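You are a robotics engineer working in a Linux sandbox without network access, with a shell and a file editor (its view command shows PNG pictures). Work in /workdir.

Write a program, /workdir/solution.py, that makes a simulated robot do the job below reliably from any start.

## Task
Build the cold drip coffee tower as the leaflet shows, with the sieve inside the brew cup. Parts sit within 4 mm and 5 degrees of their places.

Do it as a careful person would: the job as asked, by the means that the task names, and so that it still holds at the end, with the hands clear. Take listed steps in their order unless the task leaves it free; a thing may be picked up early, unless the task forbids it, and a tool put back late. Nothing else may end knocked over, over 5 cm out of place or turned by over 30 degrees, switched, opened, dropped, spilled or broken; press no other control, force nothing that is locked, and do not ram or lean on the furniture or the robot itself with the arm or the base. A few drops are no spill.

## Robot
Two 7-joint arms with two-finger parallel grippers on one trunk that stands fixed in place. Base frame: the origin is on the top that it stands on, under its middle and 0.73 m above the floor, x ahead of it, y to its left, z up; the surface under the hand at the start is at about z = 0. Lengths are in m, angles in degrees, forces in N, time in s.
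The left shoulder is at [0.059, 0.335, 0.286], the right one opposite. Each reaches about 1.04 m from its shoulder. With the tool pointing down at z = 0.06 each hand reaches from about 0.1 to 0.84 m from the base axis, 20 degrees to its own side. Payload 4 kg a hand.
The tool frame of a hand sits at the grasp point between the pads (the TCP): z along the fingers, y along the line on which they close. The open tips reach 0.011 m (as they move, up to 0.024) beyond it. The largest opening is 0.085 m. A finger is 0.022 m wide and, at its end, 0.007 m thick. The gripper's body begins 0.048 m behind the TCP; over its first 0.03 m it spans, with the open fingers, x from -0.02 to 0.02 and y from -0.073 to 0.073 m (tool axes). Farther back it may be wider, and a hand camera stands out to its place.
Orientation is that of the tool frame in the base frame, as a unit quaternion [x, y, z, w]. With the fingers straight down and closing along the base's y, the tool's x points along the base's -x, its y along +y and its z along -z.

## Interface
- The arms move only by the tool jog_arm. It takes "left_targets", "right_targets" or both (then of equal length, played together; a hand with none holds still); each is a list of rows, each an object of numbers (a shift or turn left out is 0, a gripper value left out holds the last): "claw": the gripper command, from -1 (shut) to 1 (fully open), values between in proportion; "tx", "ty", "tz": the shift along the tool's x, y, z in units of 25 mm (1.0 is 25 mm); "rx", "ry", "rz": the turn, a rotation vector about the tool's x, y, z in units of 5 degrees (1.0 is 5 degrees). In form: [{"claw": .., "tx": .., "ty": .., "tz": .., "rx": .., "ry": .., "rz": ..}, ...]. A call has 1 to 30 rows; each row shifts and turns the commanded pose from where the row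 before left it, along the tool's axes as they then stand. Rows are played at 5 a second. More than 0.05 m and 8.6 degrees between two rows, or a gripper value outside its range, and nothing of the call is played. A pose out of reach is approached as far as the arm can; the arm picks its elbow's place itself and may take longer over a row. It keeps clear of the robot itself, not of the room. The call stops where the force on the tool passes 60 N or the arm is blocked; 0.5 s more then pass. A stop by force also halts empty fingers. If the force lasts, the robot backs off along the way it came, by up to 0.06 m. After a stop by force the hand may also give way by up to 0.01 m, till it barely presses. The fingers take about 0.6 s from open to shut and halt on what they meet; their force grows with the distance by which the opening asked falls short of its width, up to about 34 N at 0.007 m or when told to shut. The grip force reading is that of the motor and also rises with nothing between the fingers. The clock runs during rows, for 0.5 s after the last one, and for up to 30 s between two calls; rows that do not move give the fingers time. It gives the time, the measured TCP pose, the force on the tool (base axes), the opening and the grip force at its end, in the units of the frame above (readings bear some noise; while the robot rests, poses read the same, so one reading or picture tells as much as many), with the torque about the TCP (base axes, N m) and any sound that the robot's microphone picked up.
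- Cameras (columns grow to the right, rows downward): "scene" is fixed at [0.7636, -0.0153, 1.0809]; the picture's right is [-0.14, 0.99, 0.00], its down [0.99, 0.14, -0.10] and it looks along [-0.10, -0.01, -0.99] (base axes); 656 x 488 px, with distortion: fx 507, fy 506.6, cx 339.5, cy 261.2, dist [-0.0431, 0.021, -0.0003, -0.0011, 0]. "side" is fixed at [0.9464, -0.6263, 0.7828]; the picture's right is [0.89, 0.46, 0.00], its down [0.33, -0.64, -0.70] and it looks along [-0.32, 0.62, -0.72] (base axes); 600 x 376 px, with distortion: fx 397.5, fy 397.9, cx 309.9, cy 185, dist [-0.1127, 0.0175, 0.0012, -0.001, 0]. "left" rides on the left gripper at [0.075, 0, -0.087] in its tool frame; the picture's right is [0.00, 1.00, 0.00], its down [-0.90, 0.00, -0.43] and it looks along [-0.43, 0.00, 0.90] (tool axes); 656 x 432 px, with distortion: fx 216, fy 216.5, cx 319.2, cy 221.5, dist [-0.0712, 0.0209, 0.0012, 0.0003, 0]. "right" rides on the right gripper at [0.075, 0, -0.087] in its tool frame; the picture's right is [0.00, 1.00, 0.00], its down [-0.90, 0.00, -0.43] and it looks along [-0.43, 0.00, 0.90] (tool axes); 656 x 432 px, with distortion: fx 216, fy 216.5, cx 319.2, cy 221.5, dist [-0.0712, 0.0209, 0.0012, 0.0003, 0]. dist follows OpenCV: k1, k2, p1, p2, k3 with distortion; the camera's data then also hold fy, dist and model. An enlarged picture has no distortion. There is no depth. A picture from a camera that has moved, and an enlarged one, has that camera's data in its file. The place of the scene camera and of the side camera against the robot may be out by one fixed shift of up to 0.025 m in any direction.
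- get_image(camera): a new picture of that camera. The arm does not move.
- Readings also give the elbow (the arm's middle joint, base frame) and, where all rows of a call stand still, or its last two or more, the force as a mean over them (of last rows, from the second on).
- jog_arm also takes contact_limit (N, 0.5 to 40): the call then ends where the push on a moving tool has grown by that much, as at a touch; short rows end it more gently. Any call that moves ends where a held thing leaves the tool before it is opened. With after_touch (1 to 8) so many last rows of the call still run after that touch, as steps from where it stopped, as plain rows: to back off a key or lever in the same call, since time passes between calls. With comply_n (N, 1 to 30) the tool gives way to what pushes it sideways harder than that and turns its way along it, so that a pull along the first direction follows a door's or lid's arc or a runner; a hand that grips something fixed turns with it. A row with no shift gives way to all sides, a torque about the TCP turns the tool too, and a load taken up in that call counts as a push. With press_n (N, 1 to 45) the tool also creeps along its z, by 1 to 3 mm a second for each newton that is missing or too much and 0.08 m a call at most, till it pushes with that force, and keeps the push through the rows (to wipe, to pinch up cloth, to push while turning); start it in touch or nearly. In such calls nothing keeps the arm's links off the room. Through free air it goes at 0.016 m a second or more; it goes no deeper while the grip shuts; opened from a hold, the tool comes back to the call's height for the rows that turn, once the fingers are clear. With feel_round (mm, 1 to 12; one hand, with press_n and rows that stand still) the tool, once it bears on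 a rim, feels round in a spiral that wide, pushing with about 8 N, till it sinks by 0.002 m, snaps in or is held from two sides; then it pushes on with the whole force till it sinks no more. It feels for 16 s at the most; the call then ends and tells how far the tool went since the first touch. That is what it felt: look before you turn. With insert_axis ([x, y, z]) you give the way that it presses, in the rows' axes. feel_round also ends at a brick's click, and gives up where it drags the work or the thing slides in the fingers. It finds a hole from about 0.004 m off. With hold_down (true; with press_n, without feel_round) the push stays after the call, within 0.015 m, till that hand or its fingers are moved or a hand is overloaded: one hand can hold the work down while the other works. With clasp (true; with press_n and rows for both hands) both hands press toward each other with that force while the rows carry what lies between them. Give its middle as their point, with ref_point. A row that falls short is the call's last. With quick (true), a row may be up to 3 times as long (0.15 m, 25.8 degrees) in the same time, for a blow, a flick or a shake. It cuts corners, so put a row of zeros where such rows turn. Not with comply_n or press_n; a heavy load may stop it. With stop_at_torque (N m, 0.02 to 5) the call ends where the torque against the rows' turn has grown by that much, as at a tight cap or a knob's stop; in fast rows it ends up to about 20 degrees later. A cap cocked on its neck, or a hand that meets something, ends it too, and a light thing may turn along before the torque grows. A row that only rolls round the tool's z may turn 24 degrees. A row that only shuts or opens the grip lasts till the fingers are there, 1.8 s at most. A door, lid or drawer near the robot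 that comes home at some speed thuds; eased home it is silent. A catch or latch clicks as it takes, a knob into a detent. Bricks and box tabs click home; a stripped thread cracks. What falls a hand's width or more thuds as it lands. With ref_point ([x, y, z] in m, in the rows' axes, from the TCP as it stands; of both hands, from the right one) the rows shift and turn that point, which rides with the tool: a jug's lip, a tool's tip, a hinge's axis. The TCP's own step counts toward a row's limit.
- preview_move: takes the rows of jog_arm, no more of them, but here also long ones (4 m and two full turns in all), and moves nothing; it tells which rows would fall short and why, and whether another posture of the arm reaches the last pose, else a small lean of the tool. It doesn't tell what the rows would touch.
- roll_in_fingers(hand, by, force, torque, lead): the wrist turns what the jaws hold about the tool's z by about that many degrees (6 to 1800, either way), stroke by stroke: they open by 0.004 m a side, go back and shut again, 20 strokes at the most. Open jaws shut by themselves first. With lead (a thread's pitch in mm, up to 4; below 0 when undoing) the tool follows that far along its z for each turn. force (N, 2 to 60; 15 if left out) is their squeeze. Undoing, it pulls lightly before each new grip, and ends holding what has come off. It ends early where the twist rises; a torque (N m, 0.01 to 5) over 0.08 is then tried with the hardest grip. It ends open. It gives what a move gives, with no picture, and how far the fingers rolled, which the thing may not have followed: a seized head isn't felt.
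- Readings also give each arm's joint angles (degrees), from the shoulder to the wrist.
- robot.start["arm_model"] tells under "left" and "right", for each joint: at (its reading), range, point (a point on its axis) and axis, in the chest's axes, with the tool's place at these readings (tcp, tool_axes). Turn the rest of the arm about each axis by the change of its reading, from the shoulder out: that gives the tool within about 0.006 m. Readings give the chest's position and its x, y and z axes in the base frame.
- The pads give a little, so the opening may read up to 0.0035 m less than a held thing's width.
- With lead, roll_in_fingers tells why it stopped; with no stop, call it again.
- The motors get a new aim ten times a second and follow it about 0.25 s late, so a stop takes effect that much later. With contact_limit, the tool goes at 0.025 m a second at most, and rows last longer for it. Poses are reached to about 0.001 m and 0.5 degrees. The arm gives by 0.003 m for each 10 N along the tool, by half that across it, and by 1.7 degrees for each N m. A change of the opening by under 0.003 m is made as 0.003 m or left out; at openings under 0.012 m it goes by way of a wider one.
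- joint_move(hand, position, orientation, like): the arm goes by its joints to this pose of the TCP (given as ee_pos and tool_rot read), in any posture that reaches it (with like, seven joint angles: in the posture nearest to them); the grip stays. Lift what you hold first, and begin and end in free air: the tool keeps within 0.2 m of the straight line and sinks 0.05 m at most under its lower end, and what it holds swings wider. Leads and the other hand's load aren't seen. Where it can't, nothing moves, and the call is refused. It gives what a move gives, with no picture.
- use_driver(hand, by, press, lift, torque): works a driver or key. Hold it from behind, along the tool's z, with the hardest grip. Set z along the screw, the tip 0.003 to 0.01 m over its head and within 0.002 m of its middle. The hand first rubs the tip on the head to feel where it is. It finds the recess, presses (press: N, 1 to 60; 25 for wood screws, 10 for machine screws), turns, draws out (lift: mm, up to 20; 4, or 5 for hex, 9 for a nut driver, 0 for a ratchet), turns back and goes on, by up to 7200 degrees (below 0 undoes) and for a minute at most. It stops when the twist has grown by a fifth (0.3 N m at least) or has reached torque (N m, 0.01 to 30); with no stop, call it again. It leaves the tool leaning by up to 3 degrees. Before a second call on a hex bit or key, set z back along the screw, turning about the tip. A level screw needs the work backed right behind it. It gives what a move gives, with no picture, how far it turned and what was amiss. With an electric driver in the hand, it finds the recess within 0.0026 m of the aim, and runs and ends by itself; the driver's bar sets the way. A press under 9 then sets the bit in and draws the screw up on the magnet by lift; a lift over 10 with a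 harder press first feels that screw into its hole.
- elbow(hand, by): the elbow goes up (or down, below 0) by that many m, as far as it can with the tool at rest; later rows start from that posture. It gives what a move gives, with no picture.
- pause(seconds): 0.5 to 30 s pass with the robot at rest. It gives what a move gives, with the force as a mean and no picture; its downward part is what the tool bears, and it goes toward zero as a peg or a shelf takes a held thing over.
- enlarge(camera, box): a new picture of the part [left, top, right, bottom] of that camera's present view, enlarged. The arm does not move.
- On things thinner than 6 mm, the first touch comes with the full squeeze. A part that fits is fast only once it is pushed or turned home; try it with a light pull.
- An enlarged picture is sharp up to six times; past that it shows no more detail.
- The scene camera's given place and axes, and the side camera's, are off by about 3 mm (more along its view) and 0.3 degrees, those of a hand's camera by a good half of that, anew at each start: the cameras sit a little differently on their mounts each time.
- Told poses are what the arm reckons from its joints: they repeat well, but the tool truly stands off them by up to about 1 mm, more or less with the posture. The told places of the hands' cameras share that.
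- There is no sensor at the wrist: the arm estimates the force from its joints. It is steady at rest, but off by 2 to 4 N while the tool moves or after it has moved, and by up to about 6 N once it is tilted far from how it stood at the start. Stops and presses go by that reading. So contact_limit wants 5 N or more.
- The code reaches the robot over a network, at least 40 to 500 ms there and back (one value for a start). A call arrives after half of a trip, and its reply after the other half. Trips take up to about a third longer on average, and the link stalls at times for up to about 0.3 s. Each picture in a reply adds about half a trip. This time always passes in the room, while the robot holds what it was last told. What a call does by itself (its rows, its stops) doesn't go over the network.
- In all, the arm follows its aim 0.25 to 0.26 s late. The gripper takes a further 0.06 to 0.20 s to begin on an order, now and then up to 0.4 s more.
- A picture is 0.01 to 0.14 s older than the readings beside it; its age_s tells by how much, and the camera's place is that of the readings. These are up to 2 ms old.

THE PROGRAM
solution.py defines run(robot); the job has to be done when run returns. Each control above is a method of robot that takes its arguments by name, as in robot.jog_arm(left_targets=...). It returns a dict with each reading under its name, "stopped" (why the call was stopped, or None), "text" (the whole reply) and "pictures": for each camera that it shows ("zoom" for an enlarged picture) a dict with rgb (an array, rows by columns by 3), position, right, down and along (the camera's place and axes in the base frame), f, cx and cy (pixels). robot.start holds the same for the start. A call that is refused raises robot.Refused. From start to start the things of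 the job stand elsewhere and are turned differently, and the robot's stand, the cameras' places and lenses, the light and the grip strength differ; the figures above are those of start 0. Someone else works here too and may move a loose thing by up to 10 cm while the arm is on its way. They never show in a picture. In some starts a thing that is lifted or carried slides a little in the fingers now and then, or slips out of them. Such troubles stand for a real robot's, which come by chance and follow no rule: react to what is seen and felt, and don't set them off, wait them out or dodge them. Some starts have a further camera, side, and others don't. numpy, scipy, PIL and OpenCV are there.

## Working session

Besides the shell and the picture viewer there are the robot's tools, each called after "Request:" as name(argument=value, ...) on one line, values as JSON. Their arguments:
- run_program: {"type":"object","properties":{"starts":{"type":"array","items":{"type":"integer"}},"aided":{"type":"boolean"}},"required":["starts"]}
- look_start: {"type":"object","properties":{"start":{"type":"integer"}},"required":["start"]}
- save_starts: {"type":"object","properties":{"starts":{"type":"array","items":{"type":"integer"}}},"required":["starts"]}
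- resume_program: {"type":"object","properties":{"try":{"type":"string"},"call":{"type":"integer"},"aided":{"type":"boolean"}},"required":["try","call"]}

Start 0 reads:
time_s: 0.0
left_ee_pos: [0.4356, 0.147, 0.2865]
left_tool_rot: [0.0, 1.0, 0.0, 0.0]
left_ft_force: [0.0, 0.0, 0.0]
left_ft_torque: [0.0, 0.0, 0.0]
left_gripper_width: 0.0853
left_gripper_force: 0.0
left_joint angles: [-7.0, 22.6, -47.2, 89.9, 17.0, 74.9, 137.6]
left_elbow: [0.2159, 0.3568, 0.676]
right_ee_pos: [0.4759, -0.263, 0.3307]
right_tool_rot: [0.001, 1.0, 0.0, 0.001]
right_ft_force: [0.0, 0.0, 0.0]
right_ft_torque: [0.0, 0.0, 0.0]
right_gripper_width: 0.0853
right_gripper_force: 0.1
right_joint angles: [-35.0, 32.3, -75.4, 82.7, 31.2, 88.5, 141.2]
right_elbow: [0.234, -0.464, 0.6449]
chest position: [0.0001, -0.0, 0.2858]
chest axes: [[1.0, -0.0002, 0.0], [0.0002, 1.0, 0.0], [0.0, 0.0, 1.0]]
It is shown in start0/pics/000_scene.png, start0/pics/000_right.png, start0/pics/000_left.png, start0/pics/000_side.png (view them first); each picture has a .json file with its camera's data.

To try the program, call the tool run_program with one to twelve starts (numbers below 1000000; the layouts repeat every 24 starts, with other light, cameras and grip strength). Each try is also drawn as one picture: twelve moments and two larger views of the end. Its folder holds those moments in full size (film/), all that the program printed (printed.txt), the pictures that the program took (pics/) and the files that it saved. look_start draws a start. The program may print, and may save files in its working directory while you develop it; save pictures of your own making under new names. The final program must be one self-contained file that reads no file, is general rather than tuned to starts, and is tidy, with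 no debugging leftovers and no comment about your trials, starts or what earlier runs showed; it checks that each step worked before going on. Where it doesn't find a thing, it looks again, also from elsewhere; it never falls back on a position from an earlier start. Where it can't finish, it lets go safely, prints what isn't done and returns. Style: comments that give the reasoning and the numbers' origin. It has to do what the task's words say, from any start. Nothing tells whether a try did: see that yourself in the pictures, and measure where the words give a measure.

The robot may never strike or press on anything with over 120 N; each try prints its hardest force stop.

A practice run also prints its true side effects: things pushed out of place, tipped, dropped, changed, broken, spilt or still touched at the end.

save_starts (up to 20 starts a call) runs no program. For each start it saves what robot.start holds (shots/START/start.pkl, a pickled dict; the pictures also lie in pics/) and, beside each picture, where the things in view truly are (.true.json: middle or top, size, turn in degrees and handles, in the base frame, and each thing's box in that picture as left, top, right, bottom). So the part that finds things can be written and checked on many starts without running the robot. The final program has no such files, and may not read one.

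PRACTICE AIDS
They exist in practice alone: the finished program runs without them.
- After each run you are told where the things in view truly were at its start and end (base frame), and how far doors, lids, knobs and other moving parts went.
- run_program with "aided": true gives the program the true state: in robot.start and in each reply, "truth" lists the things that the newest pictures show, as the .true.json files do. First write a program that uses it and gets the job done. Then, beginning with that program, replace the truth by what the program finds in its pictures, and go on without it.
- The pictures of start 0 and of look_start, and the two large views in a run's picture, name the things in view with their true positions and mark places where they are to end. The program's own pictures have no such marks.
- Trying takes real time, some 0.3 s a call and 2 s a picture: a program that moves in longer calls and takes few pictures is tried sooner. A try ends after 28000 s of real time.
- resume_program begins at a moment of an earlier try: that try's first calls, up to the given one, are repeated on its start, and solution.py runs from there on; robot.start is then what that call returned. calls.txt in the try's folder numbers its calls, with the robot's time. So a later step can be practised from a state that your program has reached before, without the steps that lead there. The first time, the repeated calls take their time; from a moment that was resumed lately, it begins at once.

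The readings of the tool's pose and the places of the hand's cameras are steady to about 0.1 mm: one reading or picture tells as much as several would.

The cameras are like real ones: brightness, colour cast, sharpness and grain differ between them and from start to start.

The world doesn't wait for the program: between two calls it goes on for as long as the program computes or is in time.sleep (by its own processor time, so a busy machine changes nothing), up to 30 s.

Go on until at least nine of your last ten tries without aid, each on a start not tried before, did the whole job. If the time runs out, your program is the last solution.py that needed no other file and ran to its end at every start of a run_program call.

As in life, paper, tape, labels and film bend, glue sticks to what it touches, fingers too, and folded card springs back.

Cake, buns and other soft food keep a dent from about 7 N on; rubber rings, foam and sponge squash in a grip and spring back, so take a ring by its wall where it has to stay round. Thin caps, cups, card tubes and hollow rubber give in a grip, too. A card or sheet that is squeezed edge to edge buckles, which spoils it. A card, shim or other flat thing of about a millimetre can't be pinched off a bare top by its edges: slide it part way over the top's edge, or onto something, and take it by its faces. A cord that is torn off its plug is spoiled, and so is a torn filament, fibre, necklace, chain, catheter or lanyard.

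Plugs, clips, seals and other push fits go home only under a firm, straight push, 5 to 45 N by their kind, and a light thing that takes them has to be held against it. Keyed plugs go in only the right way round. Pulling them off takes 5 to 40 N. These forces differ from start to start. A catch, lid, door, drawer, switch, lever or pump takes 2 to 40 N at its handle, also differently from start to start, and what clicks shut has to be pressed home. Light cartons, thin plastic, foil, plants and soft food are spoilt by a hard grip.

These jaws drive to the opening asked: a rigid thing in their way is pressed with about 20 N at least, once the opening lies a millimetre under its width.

```bash
cd /workdir; ls -laR . | head -60; cat start0/pics/*.json; nproc; free -g; python3 -c "import cv2, numpy, scipy; print(cv2.__version__, numpy.__version__, scipy.__version__)"; python3 --version
```

```text
.:
total 16
drwxr-xr-x  4 agent agent 4096 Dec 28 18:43 .
drwxr-xr-x 22 root  root  4096 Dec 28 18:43 ..
drwxr-xr-x  2 agent agent 4096 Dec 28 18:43 pics
drwxr-xr-x  3 agent agent 4096 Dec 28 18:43 start0

./pics:
total 8
drwxr-xr-x 2 agent agent 4096 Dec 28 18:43 .
drwxr-xr-x 4 agent agent 4096 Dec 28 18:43 ..

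./start0:
total 12
drwxr-xr-x 3 agent agent 4096 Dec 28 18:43 .
drwxr-xr-x 4 agent agent 4096 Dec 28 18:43 ..
drwxr-xr-x 2 agent agent 4096 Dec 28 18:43 pics

./start0/pics:
total 1692
drwxr-xr-x 2 agent agent   4096 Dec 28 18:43 .
drwxr-xr-x 3 agent agent   4096 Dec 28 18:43 ..
-rw-r--r-- 1 agent agent    275 Jan  1  1970 000_left.json
-rw-r--r-- 1 agent agent 378076 Jan  1  1970 000_left.png
-rw-r--r-- 1 agent agent    274 Jan  1  1970 000_right.json
-rw-r--r-- 1 agent agent 430646 Jan  1  1970 000_right.png
-rw-r--r-- 1 agent agent    278 Jan  1  1970 000_scene.json
-rw-r--r-- 1 agent agent 508757 Jan  1  1970 000_scene.png
-rw-r--r-- 1 agent agent    275 Jan  1  1970 000_side.json
-rw-r--r-- 1 agent agent 377615 Jan  1  1970 000_side.png
{"position": [0.3606, 0.1466, 0.3739], "right": [0.0021, 1.0, -0.0015], "down": [0.9026, -0.0013, 0.4306], "along": [0.4306, -0.0022, -0.9026], "f": 216.0, "cx": 319.2, "cy": 221.5, "fy": 216.5, "dist": [-0.0712, 0.0209, 0.0012, 0.0003, 0], "model": "radial", "age_s": 0.107}{"position": [0.4018, -0.2642, 0.4175], "right": [0.0027, 1.0, -0.001], "down": [0.9021, -0.002, 0.4317], "along": [0.4317, -0.0021, -0.9021], "f": 216.0, "cx": 319.2, "cy": 221.5, "fy": 216.5, "dist": [-0.0712, 0.0209, 0.0012, 0.0003, 0], "model": "radial", "age_s": 0.107}{"position": [0.7636, -0.0153, 1.0809], "right": [-0.1373, 0.9905, 0.0], "down": [0.9855, 0.1366, -0.1008], "along": [-0.0999, -0.0138, -0.9949], "f": 507.0, "cx": 339.5, "cy": 261.2, "fy": 506.6, "dist": [-0.0431, 0.021, -0.0003, -0.0011, 0], "model": "radial", "age_s": 0.117}{"position": [0.9464, -0.6263, 0.7828], "right": [0.8863, 0.4632, 0.0], "down": [0.332, -0.6353, -0.6972], "along": [-0.3229, 0.6179, -0.7169], "f": 397.5, "cx": 309.9, "cy": 185.0, "fy": 397.9, "dist": [-0.1127, 0.0175, 0.0012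, -0.001, 0], "model": "radial", "age_s": 0.109}2
               total        used        free      shared  buff/cache   available
Mem:               3           0           3           0           0           3
Swap:              0           0           0
4.12.0 2.3.5 1.16.1
Python 3.13.15
```

View /workdir/start0/pics/000_scene.png

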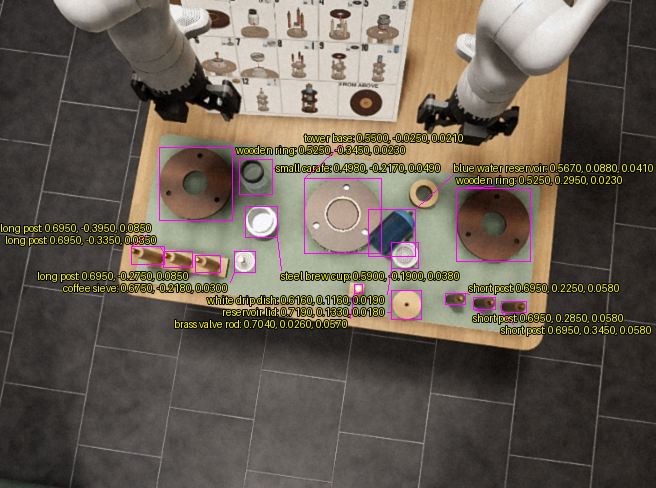

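View /workdir/start0/pics/000_right.png

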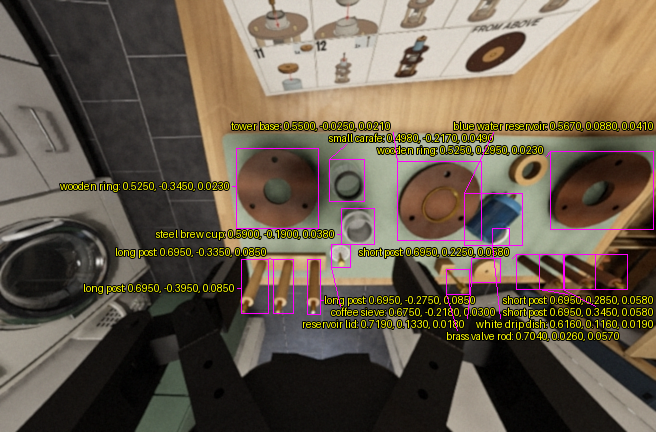

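View /workdir/start0/pics/000_left.png

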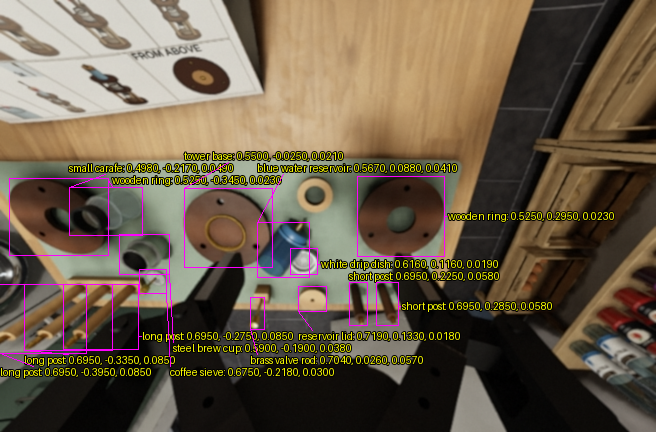

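View /workdir/start0/pics/000_side.png

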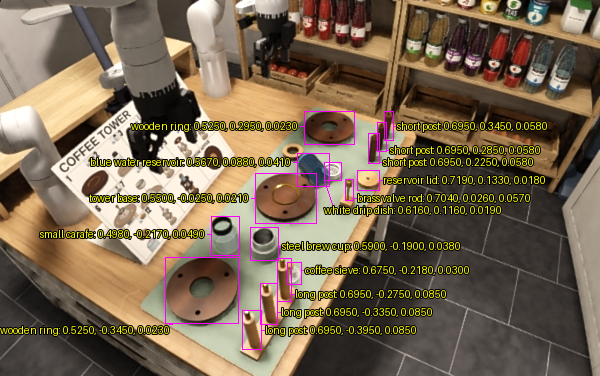

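```bash
cd /workdir; cat > solution.py <<'EOF'
import numpy as np, pickle
from PIL import Image
def run(robot):
    s=robot.start
    print(s.keys())
    for k,v in s.items():
        if k not in('pictures',): print(k,':',v)
    print([m for m in dir(robot) if not m.startswith('_')])
    for k,p in s['pictures'].items(): print(k,{a:b for a,b in p.items() if a!='rgb'})
    for cam,box in [('scene',[170,0,420,130]),('scene',[170,0,300,100]),('scene',[290,0,420,125]),('side',[40,80,250,270]),('scene',[120,130,300,290]),('scene',[290,160,460,330]),('scene',[420,170,560,330]),('side',[150,190,330,370]),('side',[250,100,410,230])]:
        r=robot.enlarge(camera=cam,box=box)
        print(r['text'])
        print({a:b for a,b in r['pictures']['zoom'].items() if a!='rgb'}, r['pictures']['zoom']['rgb'].shape)
EOF
```

```text
(no output)
```

Request:
run_program(starts=[0], aided=true)

```text
start 0: the program ran to its end; ended at 1 s after 9 calls; force stops 0; side effects: none; picture: runs/001_start0/film.png
truly, at the start (base frame, m): long post middle [0.695, -0.275, 0.085], turned 90.0 degrees; short post middle [0.695, 0.225, 0.058], turned 90.0 degrees; long post middle [0.695, -0.335, 0.085], turned 90.0 degrees; short post middle [0.695, 0.285, 0.058], turned 90.0 degrees; long post middle [0.695, -0.395, 0.085], turned 90.0 degrees; short post middle [0.695, 0.345, 0.058], turned 90.0 degrees; wooden ring middle [0.525, -0.345, 0.023], turned 90.0 degrees; wooden ring middle [0.525, 0.295, 0.023], turned 90.0 degrees; small carafe middle [0.498, -0.217, 0.049], turned 110.0 degrees; steel brew cup middle [0.59, -0.19, 0.038], turned 90.0 degrees; coffee sieve middle [0.675, -0.218, 0.03], turned -175.0 degrees; white drip dish middle [0.616, 0.116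, 0.019], turned -119.0 degrees; blue water reservoir middle [0.567, 0.088, 0.041], turned 167.0 degrees; reservoir lid middle [0.719, 0.133, 0.018], turned -106.0 degrees; brass valve rod middle [0.704, 0.026, 0.057], turned 90.0 degrees; tower base middle [0.55, -0.025, 0.021], turned 90.0 degrees
truly, at the end (base frame, m): long post middle [0.695, -0.275, 0.085], turned 90.0 degrees; short post middle [0.695, 0.225, 0.058], turned 90.0 degrees; long post middle [0.695, -0.335, 0.085], turned 90.0 degrees; short post middle [0.695, 0.285, 0.058], turned 90.0 degrees; long post middle [0.695, -0.395, 0.085], turned 90.0 degrees; short post middle [0.695, 0.345, 0.058], turned 90.0 degrees; wooden ring middle [0.525, -0.345, 0.023], turned 90.0 degrees; wooden ring middle [0.525, 0.295, 0.023], turned 90.0 degrees; small carafe middle [0.498, -0.217, 0.049], turned 110.0 degrees; steel brew cup middle [0.59, -0.19, 0.038], turned 90.0 degrees; coffee sieve middle [0.675, -0.218, 0.03], turned -175.0 degrees; white drip dish middle [0.616, 0.116, 0.019], turned -119.0 degrees; blue water reservoir middle [0.567, 0.088, 0.041], turned 167.0 degrees; reservoir lid middle [0.719, 0.133, 0.018], turned -106.0 degrees; brass valve rod middle [0.704, 0.026, 0.057], turned 90.0 degrees; tower base middle [0.55, -0.025, 0.021], turned 90.0 degrees
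-0.1008]), 'along': array([-0.0999, -0.0138, -0.9949]), 'f': 1314.6, 'cx': 444.5, 'cy': 694.0, 'age_s': 0.127} (489, 656, 3)
4.76 times; it has an f, cx and cy of its own
{'position': array([ 0.7636, -0.0153,  1.0809]), 'right': array([-0.1373,  0.9905,  0.    ]), 'down': array([ 0.9855,  0.1366, -0.1008]), 'along': array([-0.0999, -0.0138, -0.9949]), 'f': 2413.5, 'cx': 830.3, 'cy': 1259.6, 'age_s': 0.133} (489, 656, 3)
3.83 times; it has an f, cx and cy of its own
{'position': array([ 0.7636, -0.0153,  1.0809]), 'right': array([-0.1373,  0.9905,  0.    ]), 'down': array([ 0.9855,  0.1366, -0.1008]), 'along': array([-0.0999, -0.0138, -0.9949]), 'f': 1942.0, 'cx': 267.2, 'cy': 1012.2, 'age_s': 0.136} (489, 656, 3)
1.87 times; it has an f, cx and cy of its own
{'position': array([ 0.9464, -0.6263,  0.7828]), 'right': array([0.8863, 0.4632, 0.    ]), 'down': array([ 0.332 , -0.6353, -0.6972]), 'along': array([-0.3229,  0.6179, -0.7169]), 'f': 742.5, 'cx': 624.1, 'cy': 209.0, 'age_s': 0.123} (377, 600, 3)
3.03 times; it has an f, cx and cy of its own
{'position': array([ 0.7636, -0.0153,  1.0809]), 'right': array([-0.1373,  0.9905,  0.    ]), 'down': array([ 0.9855,  0.1366, -0.1008]), 'along': array([-0.0999, -0.0138, -0.9949]), 'f': 1535.2, 'cx': 722.7, 'cy': 400.7, 'age_s': 0.114} (489, 656, 3)
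2.86 times; it has an f, cx and cy of its own
{'position': array([ 0.7636, -0.0153,  1.0809]), 'right': array([-0.1373,  0.9905,  0.    ]), 'down': array([ 0.9855,  0.1366, -0.1008]), 'along': array([-0.0999, -0.0138, -0.9949]), 'f': 1450.5, 'cx': 225.6, 'cy': 290.9, 'age_s': 0.13} (489, 656, 3)
3.02 times; it has an f, cx and cy of its own
{'position': array([ 0.7636, -0.0153,  1.0809]), 'right': array([-0.1373,  0.9905,  0.    ]), 'down': array([ 0.9855,  0.1366, -0.1008]), 'along': array([-0.0999, -0.0138, -0.9949]), 'f': 1533.6, 'cx': -130.9, 'cy': 278.5, 'age_s': 0.133} (489, 656, 3)
2.01 times; it has an f, cx and cy of its own
{'position': array([ 0.9464, -0.6263,  0.7828]), 'right': array([0.8863, 0.4632, 0.    ]), 'down': array([ 0.332 , -0.6353, -0.6972]), 'along': array([-0.3229,  0.6179, -0.7169]), 'f': 798.0, 'cx': 446.4, 'cy': -10.2, 'age_s': 0.131} (377, 600, 3)
2.87 times; it has an f, cx and cy of its own
{'position': array([ 0.9464, -0.6263,  0.7828]), 'right': array([0.8863, 0.4632, 0.    ]), 'down': array([ 0.332 , -0.6353, -0.6972]), 'along': array([-0.3229,  0.6179, -0.7169]), 'f': 1139.2, 'cx': 241.0, 'cy': 246.7, 'age_s': 0.137} (377, 600, 3)
```

Request:
save_starts(starts=[0,1,2,3,4,5,6,7,8,9,10,11])

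```text
shots/0: start.pkl, pics/000_scene.true.json, pics/000_right.true.json, pics/000_left.true.json, pics/000_side.true.json
shots/1: start.pkl, pics/000_scene.true.json, pics/000_right.true.json, pics/000_left.true.json, pics/000_side.true.json
shots/2: start.pkl, pics/000_scene.true.json, pics/000_right.true.json, pics/000_left.true.json, pics/000_side.true.json
shots/3: start.pkl, pics/000_scene.true.json, pics/000_right.true.json, pics/000_left.true.json, pics/000_side.true.json
shots/4: start.pkl, pics/000_scene.true.json, pics/000_right.true.json, pics/000_left.true.json, pics/000_side.true.json
shots/5: start.pkl, pics/000_scene.true.json, pics/000_right.true.json, pics/000_left.true.json, pics/000_side.true.json
shots/6: start.pkl, pics/000_scene.true.json, pics/000_right.true.json, pics/000_left.true.json, pics/000_side.true.json
shots/7: start.pkl, pics/000_scene.true.json, pics/000_right.true.json, pics/000_left.true.json, pics/000_side.true.json
shots/8: start.pkl, pics/000_scene.true.json, pics/000_right.true.json, pics/000_left.true.json, pics/000_side.true.json
shots/9: start.pkl, pics/000_scene.true.json, pics/000_right.true.json, pics/000_left.true.json, pics/000_side.true.json
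shots/10: start.pkl, pics/000_scene.true.json, pics/000_right.true.json, pics/000_left.true.json, pics/000_side.true.json
shots/11: start.pkl, pics/000_scene.true.json, pics/000_right.true.json, pics/000_left.true.json, pics/000_side.true.json
```

```bash
cd /workdir; ls -R runs/001_start0; head -c 9000 runs/001_start0/printed.txt; cat shots/0/pics/000_scene.true.json
```

```text
runs/001_start0:
calls.txt
film
film.png
pics
printed.txt
solution.py

runs/001_start0/film:
00_0s.png
01_0s.png
02_0s.png
03_0s.png
04_0s.png
05_0s.png
06_1s.png
07_1s.png
08_1s.png
09_1s.png
10_1s.png
11_1s.png

runs/001_start0/pics:
000_left.json
000_left.png
000_right.json
000_right.png
000_scene.json
000_scene.png
000_side.json
000_side.png
001_zoom.json
001_zoom.png
002_zoom.json
002_zoom.png
003_zoom.json
003_zoom.png
004_zoom.json
004_zoom.png
005_zoom.json
005_zoom.png
006_zoom.json
006_zoom.png
007_zoom.json
007_zoom.png
008_zoom.json
008_zoom.png
009_zoom.json
009_zoom.png
dict_keys(['stopped', 'text', 'time_s', 'left_ee_pos', 'left_tool_rot', 'left_ft_force', 'left_ft_torque', 'left_gripper_width', 'left_gripper_force', 'left_joint angles', 'left_elbow', 'right_ee_pos', 'right_tool_rot', 'right_ft_force', 'right_ft_torque', 'right_gripper_width', 'right_gripper_force', 'right_joint angles', 'right_elbow', 'chest position', 'chest axes', 'truth', 'pictures', 'arm_model'])
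stopped : None
text : time_s: 0.0
left_ee_pos: [0.4356, 0.147, 0.2865]
left_tool_rot: [0.0, 1.0, 0.0, 0.0]
left_ft_force: [0.0, 0.0, 0.0]
left_ft_torque: [0.0, 0.0, 0.0]
left_gripper_width: 0.0853
left_gripper_force: 0.0
left_joint angles: [-7.0, 22.6, -47.2, 89.9, 17.0, 74.9, 137.6]
left_elbow: [0.2159, 0.3568, 0.676]
right_ee_pos: [0.4759, -0.263, 0.3307]
right_tool_rot: [0.001, 1.0, 0.0, 0.001]
right_ft_force: [0.0, 0.0, 0.0]
right_ft_torque: [0.0, 0.0, 0.0]
right_gripper_width: 0.0853
right_gripper_force: 0.1
right_joint angles: [-35.0, 32.3, -75.4, 82.7, 31.2, 88.5, 141.2]
right_elbow: [0.234, -0.464, 0.6449]
chest position: [0.0001, -0.0, 0.2858]
chest axes: [[1.0, -0.0002, 0.0], [0.0002, 1.0, 0.0], [0.0, 0.0, 1.0]]
time_s : 0.0
left_ee_pos : [0.4356, 0.147, 0.2865]
left_tool_rot : [0.0, 1.0, 0.0, 0.0]
left_ft_force : [0.0, 0.0, 0.0]
left_ft_torque : [0.0, 0.0, 0.0]
left_gripper_width : 0.0853
left_gripper_force : 0.0
left_joint angles : [-7.0, 22.6, -47.2, 89.9, 17.0, 74.9, 137.6]
left_elbow : [0.2159, 0.3568, 0.676]
right_ee_pos : [0.4759, -0.263, 0.3307]
right_tool_rot : [0.001, 1.0, 0.0, 0.001]
right_ft_force : [0.0, 0.0, 0.0]
right_ft_torque : [0.0, 0.0, 0.0]
right_gripper_width : 0.0853
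right_gripper_force : 0.1
right_joint angles : [-35.0, 32.3, -75.4, 82.7, 31.2, 88.5, 141.2]
right_elbow : [0.234, -0.464, 0.6449]
chest position : [0.0001, -0.0, 0.2858]
chest axes : [[1.0, -0.0002, 0.0], [0.0002, 1.0, 0.0], [0.0, 0.0, 1.0]]
truth : [{'name': 'long post', 'centre': [0.695, -0.275, 0.085], 'size': [0.022, 0.022, 0.152], 'yaw': 90.0, 'tilt': 0, 'foot_top_z': [0.009, 0.161]}, {'name': 'short post', 'centre': [0.695, 0.225, 0.058], 'size': [0.022, 0.022, 0.099], 'yaw': 90.0, 'tilt': 0, 'foot_top_z': [0.008, 0.107]}, {'name': 'long post', 'centre': [0.695, -0.335, 0.085], 'size': [0.022, 0.022, 0.152], 'yaw': 90.0, 'tilt': 0, 'foot_top_z': [0.009, 0.161]}, {'name': 'short post', 'centre': [0.695, 0.285, 0.058], 'size': [0.022, 0.022, 0.099], 'yaw': 90.0, 'tilt': 0, 'foot_top_z': [0.008, 0.107]}, {'name': 'long post', 'centre': [0.695, -0.395, 0.085], 'size': [0.022, 0.022, 0.152], 'yaw': 90.0, 'tilt': 0, 'foot_top_z': [0.009, 0.161]}, {'name': 'short post', 'centre': [0.695, 0.345, 0.058], 'size': [0.022, 0.022, 0.099], 'yaw': 90.0, 'tilt': 0, 'foot_top_z': [0.008, 0.107]}, {'name': 'wooden ring', 'centre': [0.525, -0.345, 0.023], 'size': [0.156, 0.154, 0.009], 'yaw': 90.0, 'tilt': 0, 'foot_top_z': [0.018, 0.027]}, {'name': 'wooden ring', 'centre': [0.525, 0.295, 0.023], 'size': [0.156, 0.154, 0.009], 'yaw': 90.0, 'tilt': 0, 'foot_top_z': [0.018, 0.027]}, {'name': 'small carafe', 'centre': [0.498, -0.217, 0.049], 'size': [0.06, 0.06, 0.082], 'yaw': 110.0, 'tilt': 0, 'foot_top_z': [0.008, 0.09]}, {'name': 'steel brew cup', 'centre': [0.59, -0.19, 0.038], 'size': [0.064, 0.064, 0.06], 'yaw': 90.0, 'tilt': 0, 'foot_top_z': [0.008, 0.068]}, {'name': 'coffee sieve', 'centre': [0.675, -0.218, 0.03], 'size': [0.044, 0.044, 0.044], 'yaw': -175.0, 'tilt': 0, 'foot_top_z':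 [0.008, 0.052]}, {'name': 'white drip dish', 'centre': [0.616, 0.116, 0.019], 'size': [0.054, 0.054, 0.022], 'yaw': -119.0, 'tilt': 0, 'foot_top_z': [0.008, 0.03]}, {'name': 'blue water reservoir', 'centre': [0.567, 0.088, 0.041], 'size': [0.06, 0.06, 0.104], 'yaw': 167.0, 'tilt': 81, 'foot_top_z': [0.002, 0.081]}, {'name': 'reservoir lid', 'centre': [0.719, 0.133, 0.018], 'size': [0.06, 0.06, 0.019], 'yaw': -106.0, 'tilt': 0, 'foot_top_z': [0.008, 0.027]}, {'name': 'brass valve rod', 'centre': [0.704, 0.026, 0.057], 'size': [0.016, 0.016, 0.097], 'yaw': 90.0, 'tilt': 1, 'foot_top_z': [0.008, 0.105]}, {'name': 'tower base', 'centre': [0.55, -0.025, 0.021], 'size': [0.16, 0.16, 0.025], 'yaw': 90.0, 'tilt': 0, 'foot_top_z': [0.008, 0.033]}]
arm_model : {'left': {'at': [-7.04, 22.64, -47.19, 89.89, 16.99, 74.94, 137.64], 'range': [[-175.0, 175.0], [-126.0, 126.0], [-175.0, 175.0], [2.0, 145.0], [-175.0, 175.0], [-117.0, 117.0], [-175.0, 175.0]], 'point': [[0.06, 0.33, -0.1283], [0.0593, 0.3353, 0.0], [0.1389, 0.3516, 0.1942], [0.2156, 0.3567, 0.3902], [0.3604, 0.2162, 0.3378], [0.4359, 0.1471, 0.3103], [0.4357, 0.1469, 0.1428]], 'axis': [[0.0, 0.0, -1.0], [-0.1226, 0.9925, 0.0], [0.382, 0.0472, 0.9229], [0.5886, 0.7575, -0.2824], [0.7132, -0.651, -0.2599], [0.6742, 0.7386, -0.0002], [-0.0002, -0.0001, -1.0]], 'slides': [False, False, False, False, False, False, False], 'tcp': [0.4357, 0.1469, 0.0008], 'tool_axes': [[-1.0, 0.0005, 0.0002], [0.0005, 1.0, -0.0001], [-0.0002, -0.0001, -1.0]]}, 'right': {'at': [-35.03, 32.3, -75.43, 82.65, 31.19, 88.51, 141.19], 'range': [[-175.0, 175.0], [-126.0, 126.0], [-175.0, 175.0], [2.0, 145.0], [-175.0, 175.0], [-117.0, 117.0], [-175.0, 175.0]], 'point': [[0.06, -0.33, -0.1283], [0.0569, -0.3344, 0.0], [0.1453, -0.4041, 0.1779], [0.234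, -0.4644, 0.359], [0.3932, -0.3296, 0.357], [0.4756, -0.2632, 0.3544], [0.4757, -0.2631, 0.1869]], 'axis': [[0.0, 0.0, 1.0], [0.574, 0.8189, 0.0], [-0.4376, 0.3067, -0.8452], [-0.5255, 0.6755, 0.5172], [-0.7796, -0.6258, 0.0252], [-0.626, 0.7798, -0.0006], [-0.001, 0.0, 1.0]], 'slides': [False, False, False, False, False, False, False], 'tcp': [0.4758, -0.2631, 0.0449], 'tool_axes': [[-1.0, 0.001, -0.001], [0.001, 1.0, 0.0], [0.001, 0.0, -1.0]]}}
['Refused', 'start']
scene {'position': array([ 0.7636, -0.0153,  1.0809]), 'right': array([-0.1373,  0.9905,  0.    ]), 'down': array([ 0.9855,  0.1366, -0.1008]), 'along': array([-0.0999, -0.0138, -0.9949]), 'f': 507.0, 'cx': 339.5, 'cy': 261.2, 'fy': 506.6, 'dist': array([-0.0431,  0.021 , -0.0003, -0.0011,  0.    ]), 'model': 'radial', 'age_s': 0.117}
right {'position': array([ 0.4018, -0.2642,  0.4175]), 'right': array([ 0.0027,  1.    , -0.001 ]), 'down': array([ 0.9021, -0.002 ,  0.4317]), 'along': array([ 0.4317, -0.0021, -0.9021]), 'f': 216.0, 'cx': 319.2, 'cy': 221.5, 'fy': 216.5, 'dist': array([-0.0712,  0.0209,  0.0012,  0.0003,  0.    ]), 'model': 'radial', 'age_s': 0.107}
left {'position': array([0.3606, 0.1466, 0.3739]), 'right': array([ 0.0021,  1.    , -0.0015]), 'down': array([ 0.9026, -0.0013,  0.4306]), 'along': array([ 0.4306, -0.0022, -0.9026]), 'f': 216.0, 'cx': 319.2, 'cy': 221.5, 'fy': 216.5, 'dist': array([-0.0712,  0.0209,  0.0012,  0.0003,  0.    ]), 'model': 'radial', 'age_s': 0.107}
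side {'position': array([ 0.9464, -0.6263,  0.7828]), 'right': array([0.8863, 0.4632, 0.    ]), 'down': array([ 0.332 , -0.6353, -0.6972]), 'along': array([-0.3229,  0.6179, -0.7169]), 'f': 397.5, 'cx': 309.9, 'cy': 185.0, 'fy': 397.9, 'dist': array([-0.1127,  0.0175,  0.0012, -0.001 ,  0.    ]), 'model': 'radial', 'age_s': 0.109}
2.59 times; it has an f, cx and cy of its own
{'position': array([ 0.7636, -0.0153,  1.0809]), 'right': array([-0.1373,  0.9905,  0.    ]), 'down': array([ 0.9855,  0.1366, -0.1008]), 'along': array([-0.0999, -0.0138, -0.9949]), 'f': 1314.6, 'cx': 444.5, 'cy': 694.0, 'age_s': 0.127} (489, 656, 3)
4.76 times; it has an f, cx and cy of its own
{'position': array([ 0.7636, -0.0153,  1.0809]), 'right': array([-0.1373,  0.9905,  0.    ]), 'down': array([ 0.9855,  0.1366, -0.1008]), 'along': array([-0.0999, -0.0138, -0.9949]), 'f': 2413.5, 'cx': 830.3, 'cy': 1259.6, 'age_s': 0.133} (489, 656, 3)
3.83 times; it has an f, cx and cy of its own
{'position': array([ 0.7636, -0.0153,  1.0809]), 'right': array([-0.1373,  0.9905,  0.    ]), 'down': array([ 0.9855,  0.1366, -0.1008]), 'along': array([-0.0999, -0.0138, -0.9949]), 'f': 1942.0, 'cx': 267.2, 'cy': 1012.2, 'age_s': 0.136} (489, 656, 3)
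1.87 times; it has an f, cx and cy of its own
{'position': array([ 0.9464, -0.6263,  0.7828]), 'right': array([0.8863, 0.4632, 0.    ]), 'down': array([ 0.332 , -0.6353, -0.6972]), 'along': array([-0.3229,  0.6179, -0.7169]), 'f': 742.5, 'cx': 624.1, 'cy': 209.0, 'age_s': 0.123} (377, 600, 3)
3.03 times; it has an f, cx and cy of its own
{'position': array([ 0.7636, -0.0153,  1.0809]), 'right': array([-0.1373,  0.9905,  0.    ]), 'down': array([ 0.9855,  0.1366, -0.1008]), 'along': array([-0.0999, -0.0138, -0.9949]), 'f': 1535.2, 'cx': 722.7, 'cy': 400.7, 'age_s': 0.114} (489, 656, 3)
2.86 times; it has an f, cx and cy of its own
{'position': array([ 0.7636, -0.0153,  1.0809]), 'right': array([-0.1373,  0.9905,  0.    ]), 'down': array([ 0.9855,  0.1366, -0.1008]), 'along': array([-0.0999, -0.0138, -0.9949]), 'f': 1450.5, 'cx': 225.6, 'cy': 290.9, 'age_s': 0.13} (489, 656, 3)
3.02 times; it has an f, cx and cy of its own
{'position': array([ 0.7636, -0.0153,  1.0809]), 'right': array([-0.1373,  0.9905,  0.    ]), 'down': array([ 0.9855,  0.1366{"time_s": 0.0, "things": [{"name": "long post", "centre": [0.695, -0.275, 0.085], "size": [0.022, 0.022, 0.152], "yaw": 90.0, "tilt": 0, "foot_top_z": [0.009, 0.161], "box": [195, 255, 220, 272]}, {"name": "short post", "centre": [0.695, 0.225, 0.058], "size": [0.022, 0.022, 0.099], "yaw": 90.0, "tilt": 0, "foot_top_z": [0.008, 0.107], "box": [445, 293, 465, 304]}, {"name": "long post", "centre": [0.695, -0.335, 0.085], "size": [0.022, 0.022, 0.152], "yaw": 90.0, "tilt": 0, "foot_top_z": [0.009, 0.161], "box": [163, 251, 192, 267]}, {"name": "short post", "centre": [0.695, 0.285, 0.058], "size": [0.022, 0.022, 0.099], "yaw": 90.0, "tilt": 0, "foot_top_z": [0.008, 0.107], "box": [473, 297, 495, 309]}, {"name": "long post", "centre":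 [0.695, -0.395, 0.085], "size": [0.022, 0.022, 0.152], "yaw": 90.0, "tilt": 0, "foot_top_z": [0.009, 0.161], "box": [131, 246, 164, 264]}, {"name": "short post", "centre": [0.695, 0.345, 0.058], "size": [0.022, 0.022, 0.099], "yaw": 90.0, "tilt": 0, "foot_top_z": [0.008, 0.107], "box": [501, 301, 526, 312]}, {"name": "wooden ring", "centre": [0.525, -0.345, 0.023], "size": [0.156, 0.154, 0.009], "yaw": 90.0, "tilt": 0, "foot_top_z": [0.018, 0.027], "box": [159, 147, 232, 220]}, {"name": "wooden ring", "centre": [0.525, 0.295, 0.023], "size": [0.156, 0.154, 0.009], "yaw": 90.0, "tilt": 0, "foot_top_z": [0.018, 0.027], "box": [456, 188, 530, 261]}, {"name": "small carafe", "centre": [0.498, -0.217, 0.049], "size": [0.06, 0.06, 0.082], "yaw": 110.0, "tilt": 0, "foot_top_z": [0.008, 0.09], "box": [239, 159, 272, 194]}, {"name": "steel brew cup", "centre": [0.59, -0.19, 0.038], "size": [0.064, 0.064, 0.06], "yaw": 90.0, "tilt": 0, "foot_top_z": [0.008, 0.068], "box": [245, 206, 277, 237]}, {"name": "coffee sieve", "centre": [0.675, -0.218, 0.03], "size": [0.044, 0.044, 0.044], "yaw": -175.0, "tilt": 0, "foot_top_z": [0.008, 0.052], "box": [234, 251, 255, 272]}, {"name": "white drip dish", "centre": [0.616, 0.116, 0.019], "size": [0.054, 0.054, 0.022], "yaw": -119.0, "tilt": 0, "foot_top_z": [0.008, 0.03], "box": [391, 242, 418, 268]}, {"name": "blue water reservoir", "centre": [0.567, 0.088, 0.041], "size": [0.06, 0.06, 0.104], "yaw": 167.0, "tilt": 81, "foot_top_z": [0.002, 0.081], "box": [368, 209, 415, 256]}, {"name": "reservoir lid", "centre": [0.719, 0.133, 0.018], "size": [0.06, 0.06, 0.019], "yaw": -106.0, "tilt": 0, "foot_top_z": [0.008, 0.027], "box": [391, 290, 421, 319]}, {"name": "brass valve rod", "centre": [0.704, 0.026, 0.057], "size": [0.016, 0.016, 0.097], "yaw":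 90.0, "tilt": 1, "foot_top_z": [0.008, 0.105], "box": [354, 284, 362, 293]}, {"name": "tower base", "centre": [0.55, -0.025, 0.021], "size": [0.16, 0.16, 0.025], "yaw": 90.0, "tilt": 0, "foot_top_z": [0.008, 0.033], "box": [304, 178, 381, 253]}]}
```

View /workdir/runs/001_start0/pics/001_zoom.png

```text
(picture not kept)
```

View /workdir/runs/001_start0/pics/004_zoom.png

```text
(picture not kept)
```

View /workdir/runs/001_start0/pics/005_zoom.png

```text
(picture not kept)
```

View /workdir/runs/001_start0/pics/006_zoom.png

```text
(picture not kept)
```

View /workdir/runs/001_start0/pics/009_zoom.png

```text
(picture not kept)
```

View /workdir/runs/001_start0/pics/008_zoom.png

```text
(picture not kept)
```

Request:
save_starts(starts=[12,13,14,15,16,17,18,19,20,21,22,23])

```text
shots/12: start.pkl, pics/000_scene.true.json, pics/000_right.true.json, pics/000_left.true.json, pics/000_side.true.json
shots/13: start.pkl, pics/000_scene.true.json, pics/000_right.true.json, pics/000_left.true.json, pics/000_side.true.json
shots/14: start.pkl, pics/000_scene.true.json, pics/000_right.true.json, pics/000_left.true.json, pics/000_side.true.json
shots/15: start.pkl, pics/000_scene.true.json, pics/000_right.true.json, pics/000_left.true.json, pics/000_side.true.json
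shots/16: start.pkl, pics/000_scene.true.json, pics/000_right.true.json, pics/000_left.true.json, pics/000_side.true.json
shots/17: start.pkl, pics/000_scene.true.json, pics/000_right.true.json, pics/000_left.true.json, pics/000_side.true.json
shots/18: start.pkl, pics/000_scene.true.json, pics/000_right.true.json, pics/000_left.true.json, pics/000_side.true.json
shots/19: start.pkl, pics/000_scene.true.json, pics/000_right.true.json, pics/000_left.true.json, pics/000_side.true.json
shots/20: start.pkl, pics/000_scene.true.json, pics/000_right.true.json, pics/000_left.true.json, pics/000_side.true.json
shots/21: start.pkl, pics/000_scene.true.json, pics/000_right.true.json, pics/000_left.true.json, pics/000_side.true.json
shots/22: start.pkl, pics/000_scene.true.json, pics/000_right.true.json, pics/000_left.true.json, pics/000_side.true.json
shots/23: start.pkl, pics/000_scene.true.json, pics/000_right.true.json, pics/000_left.true.json, pics/000_side.true.json
```

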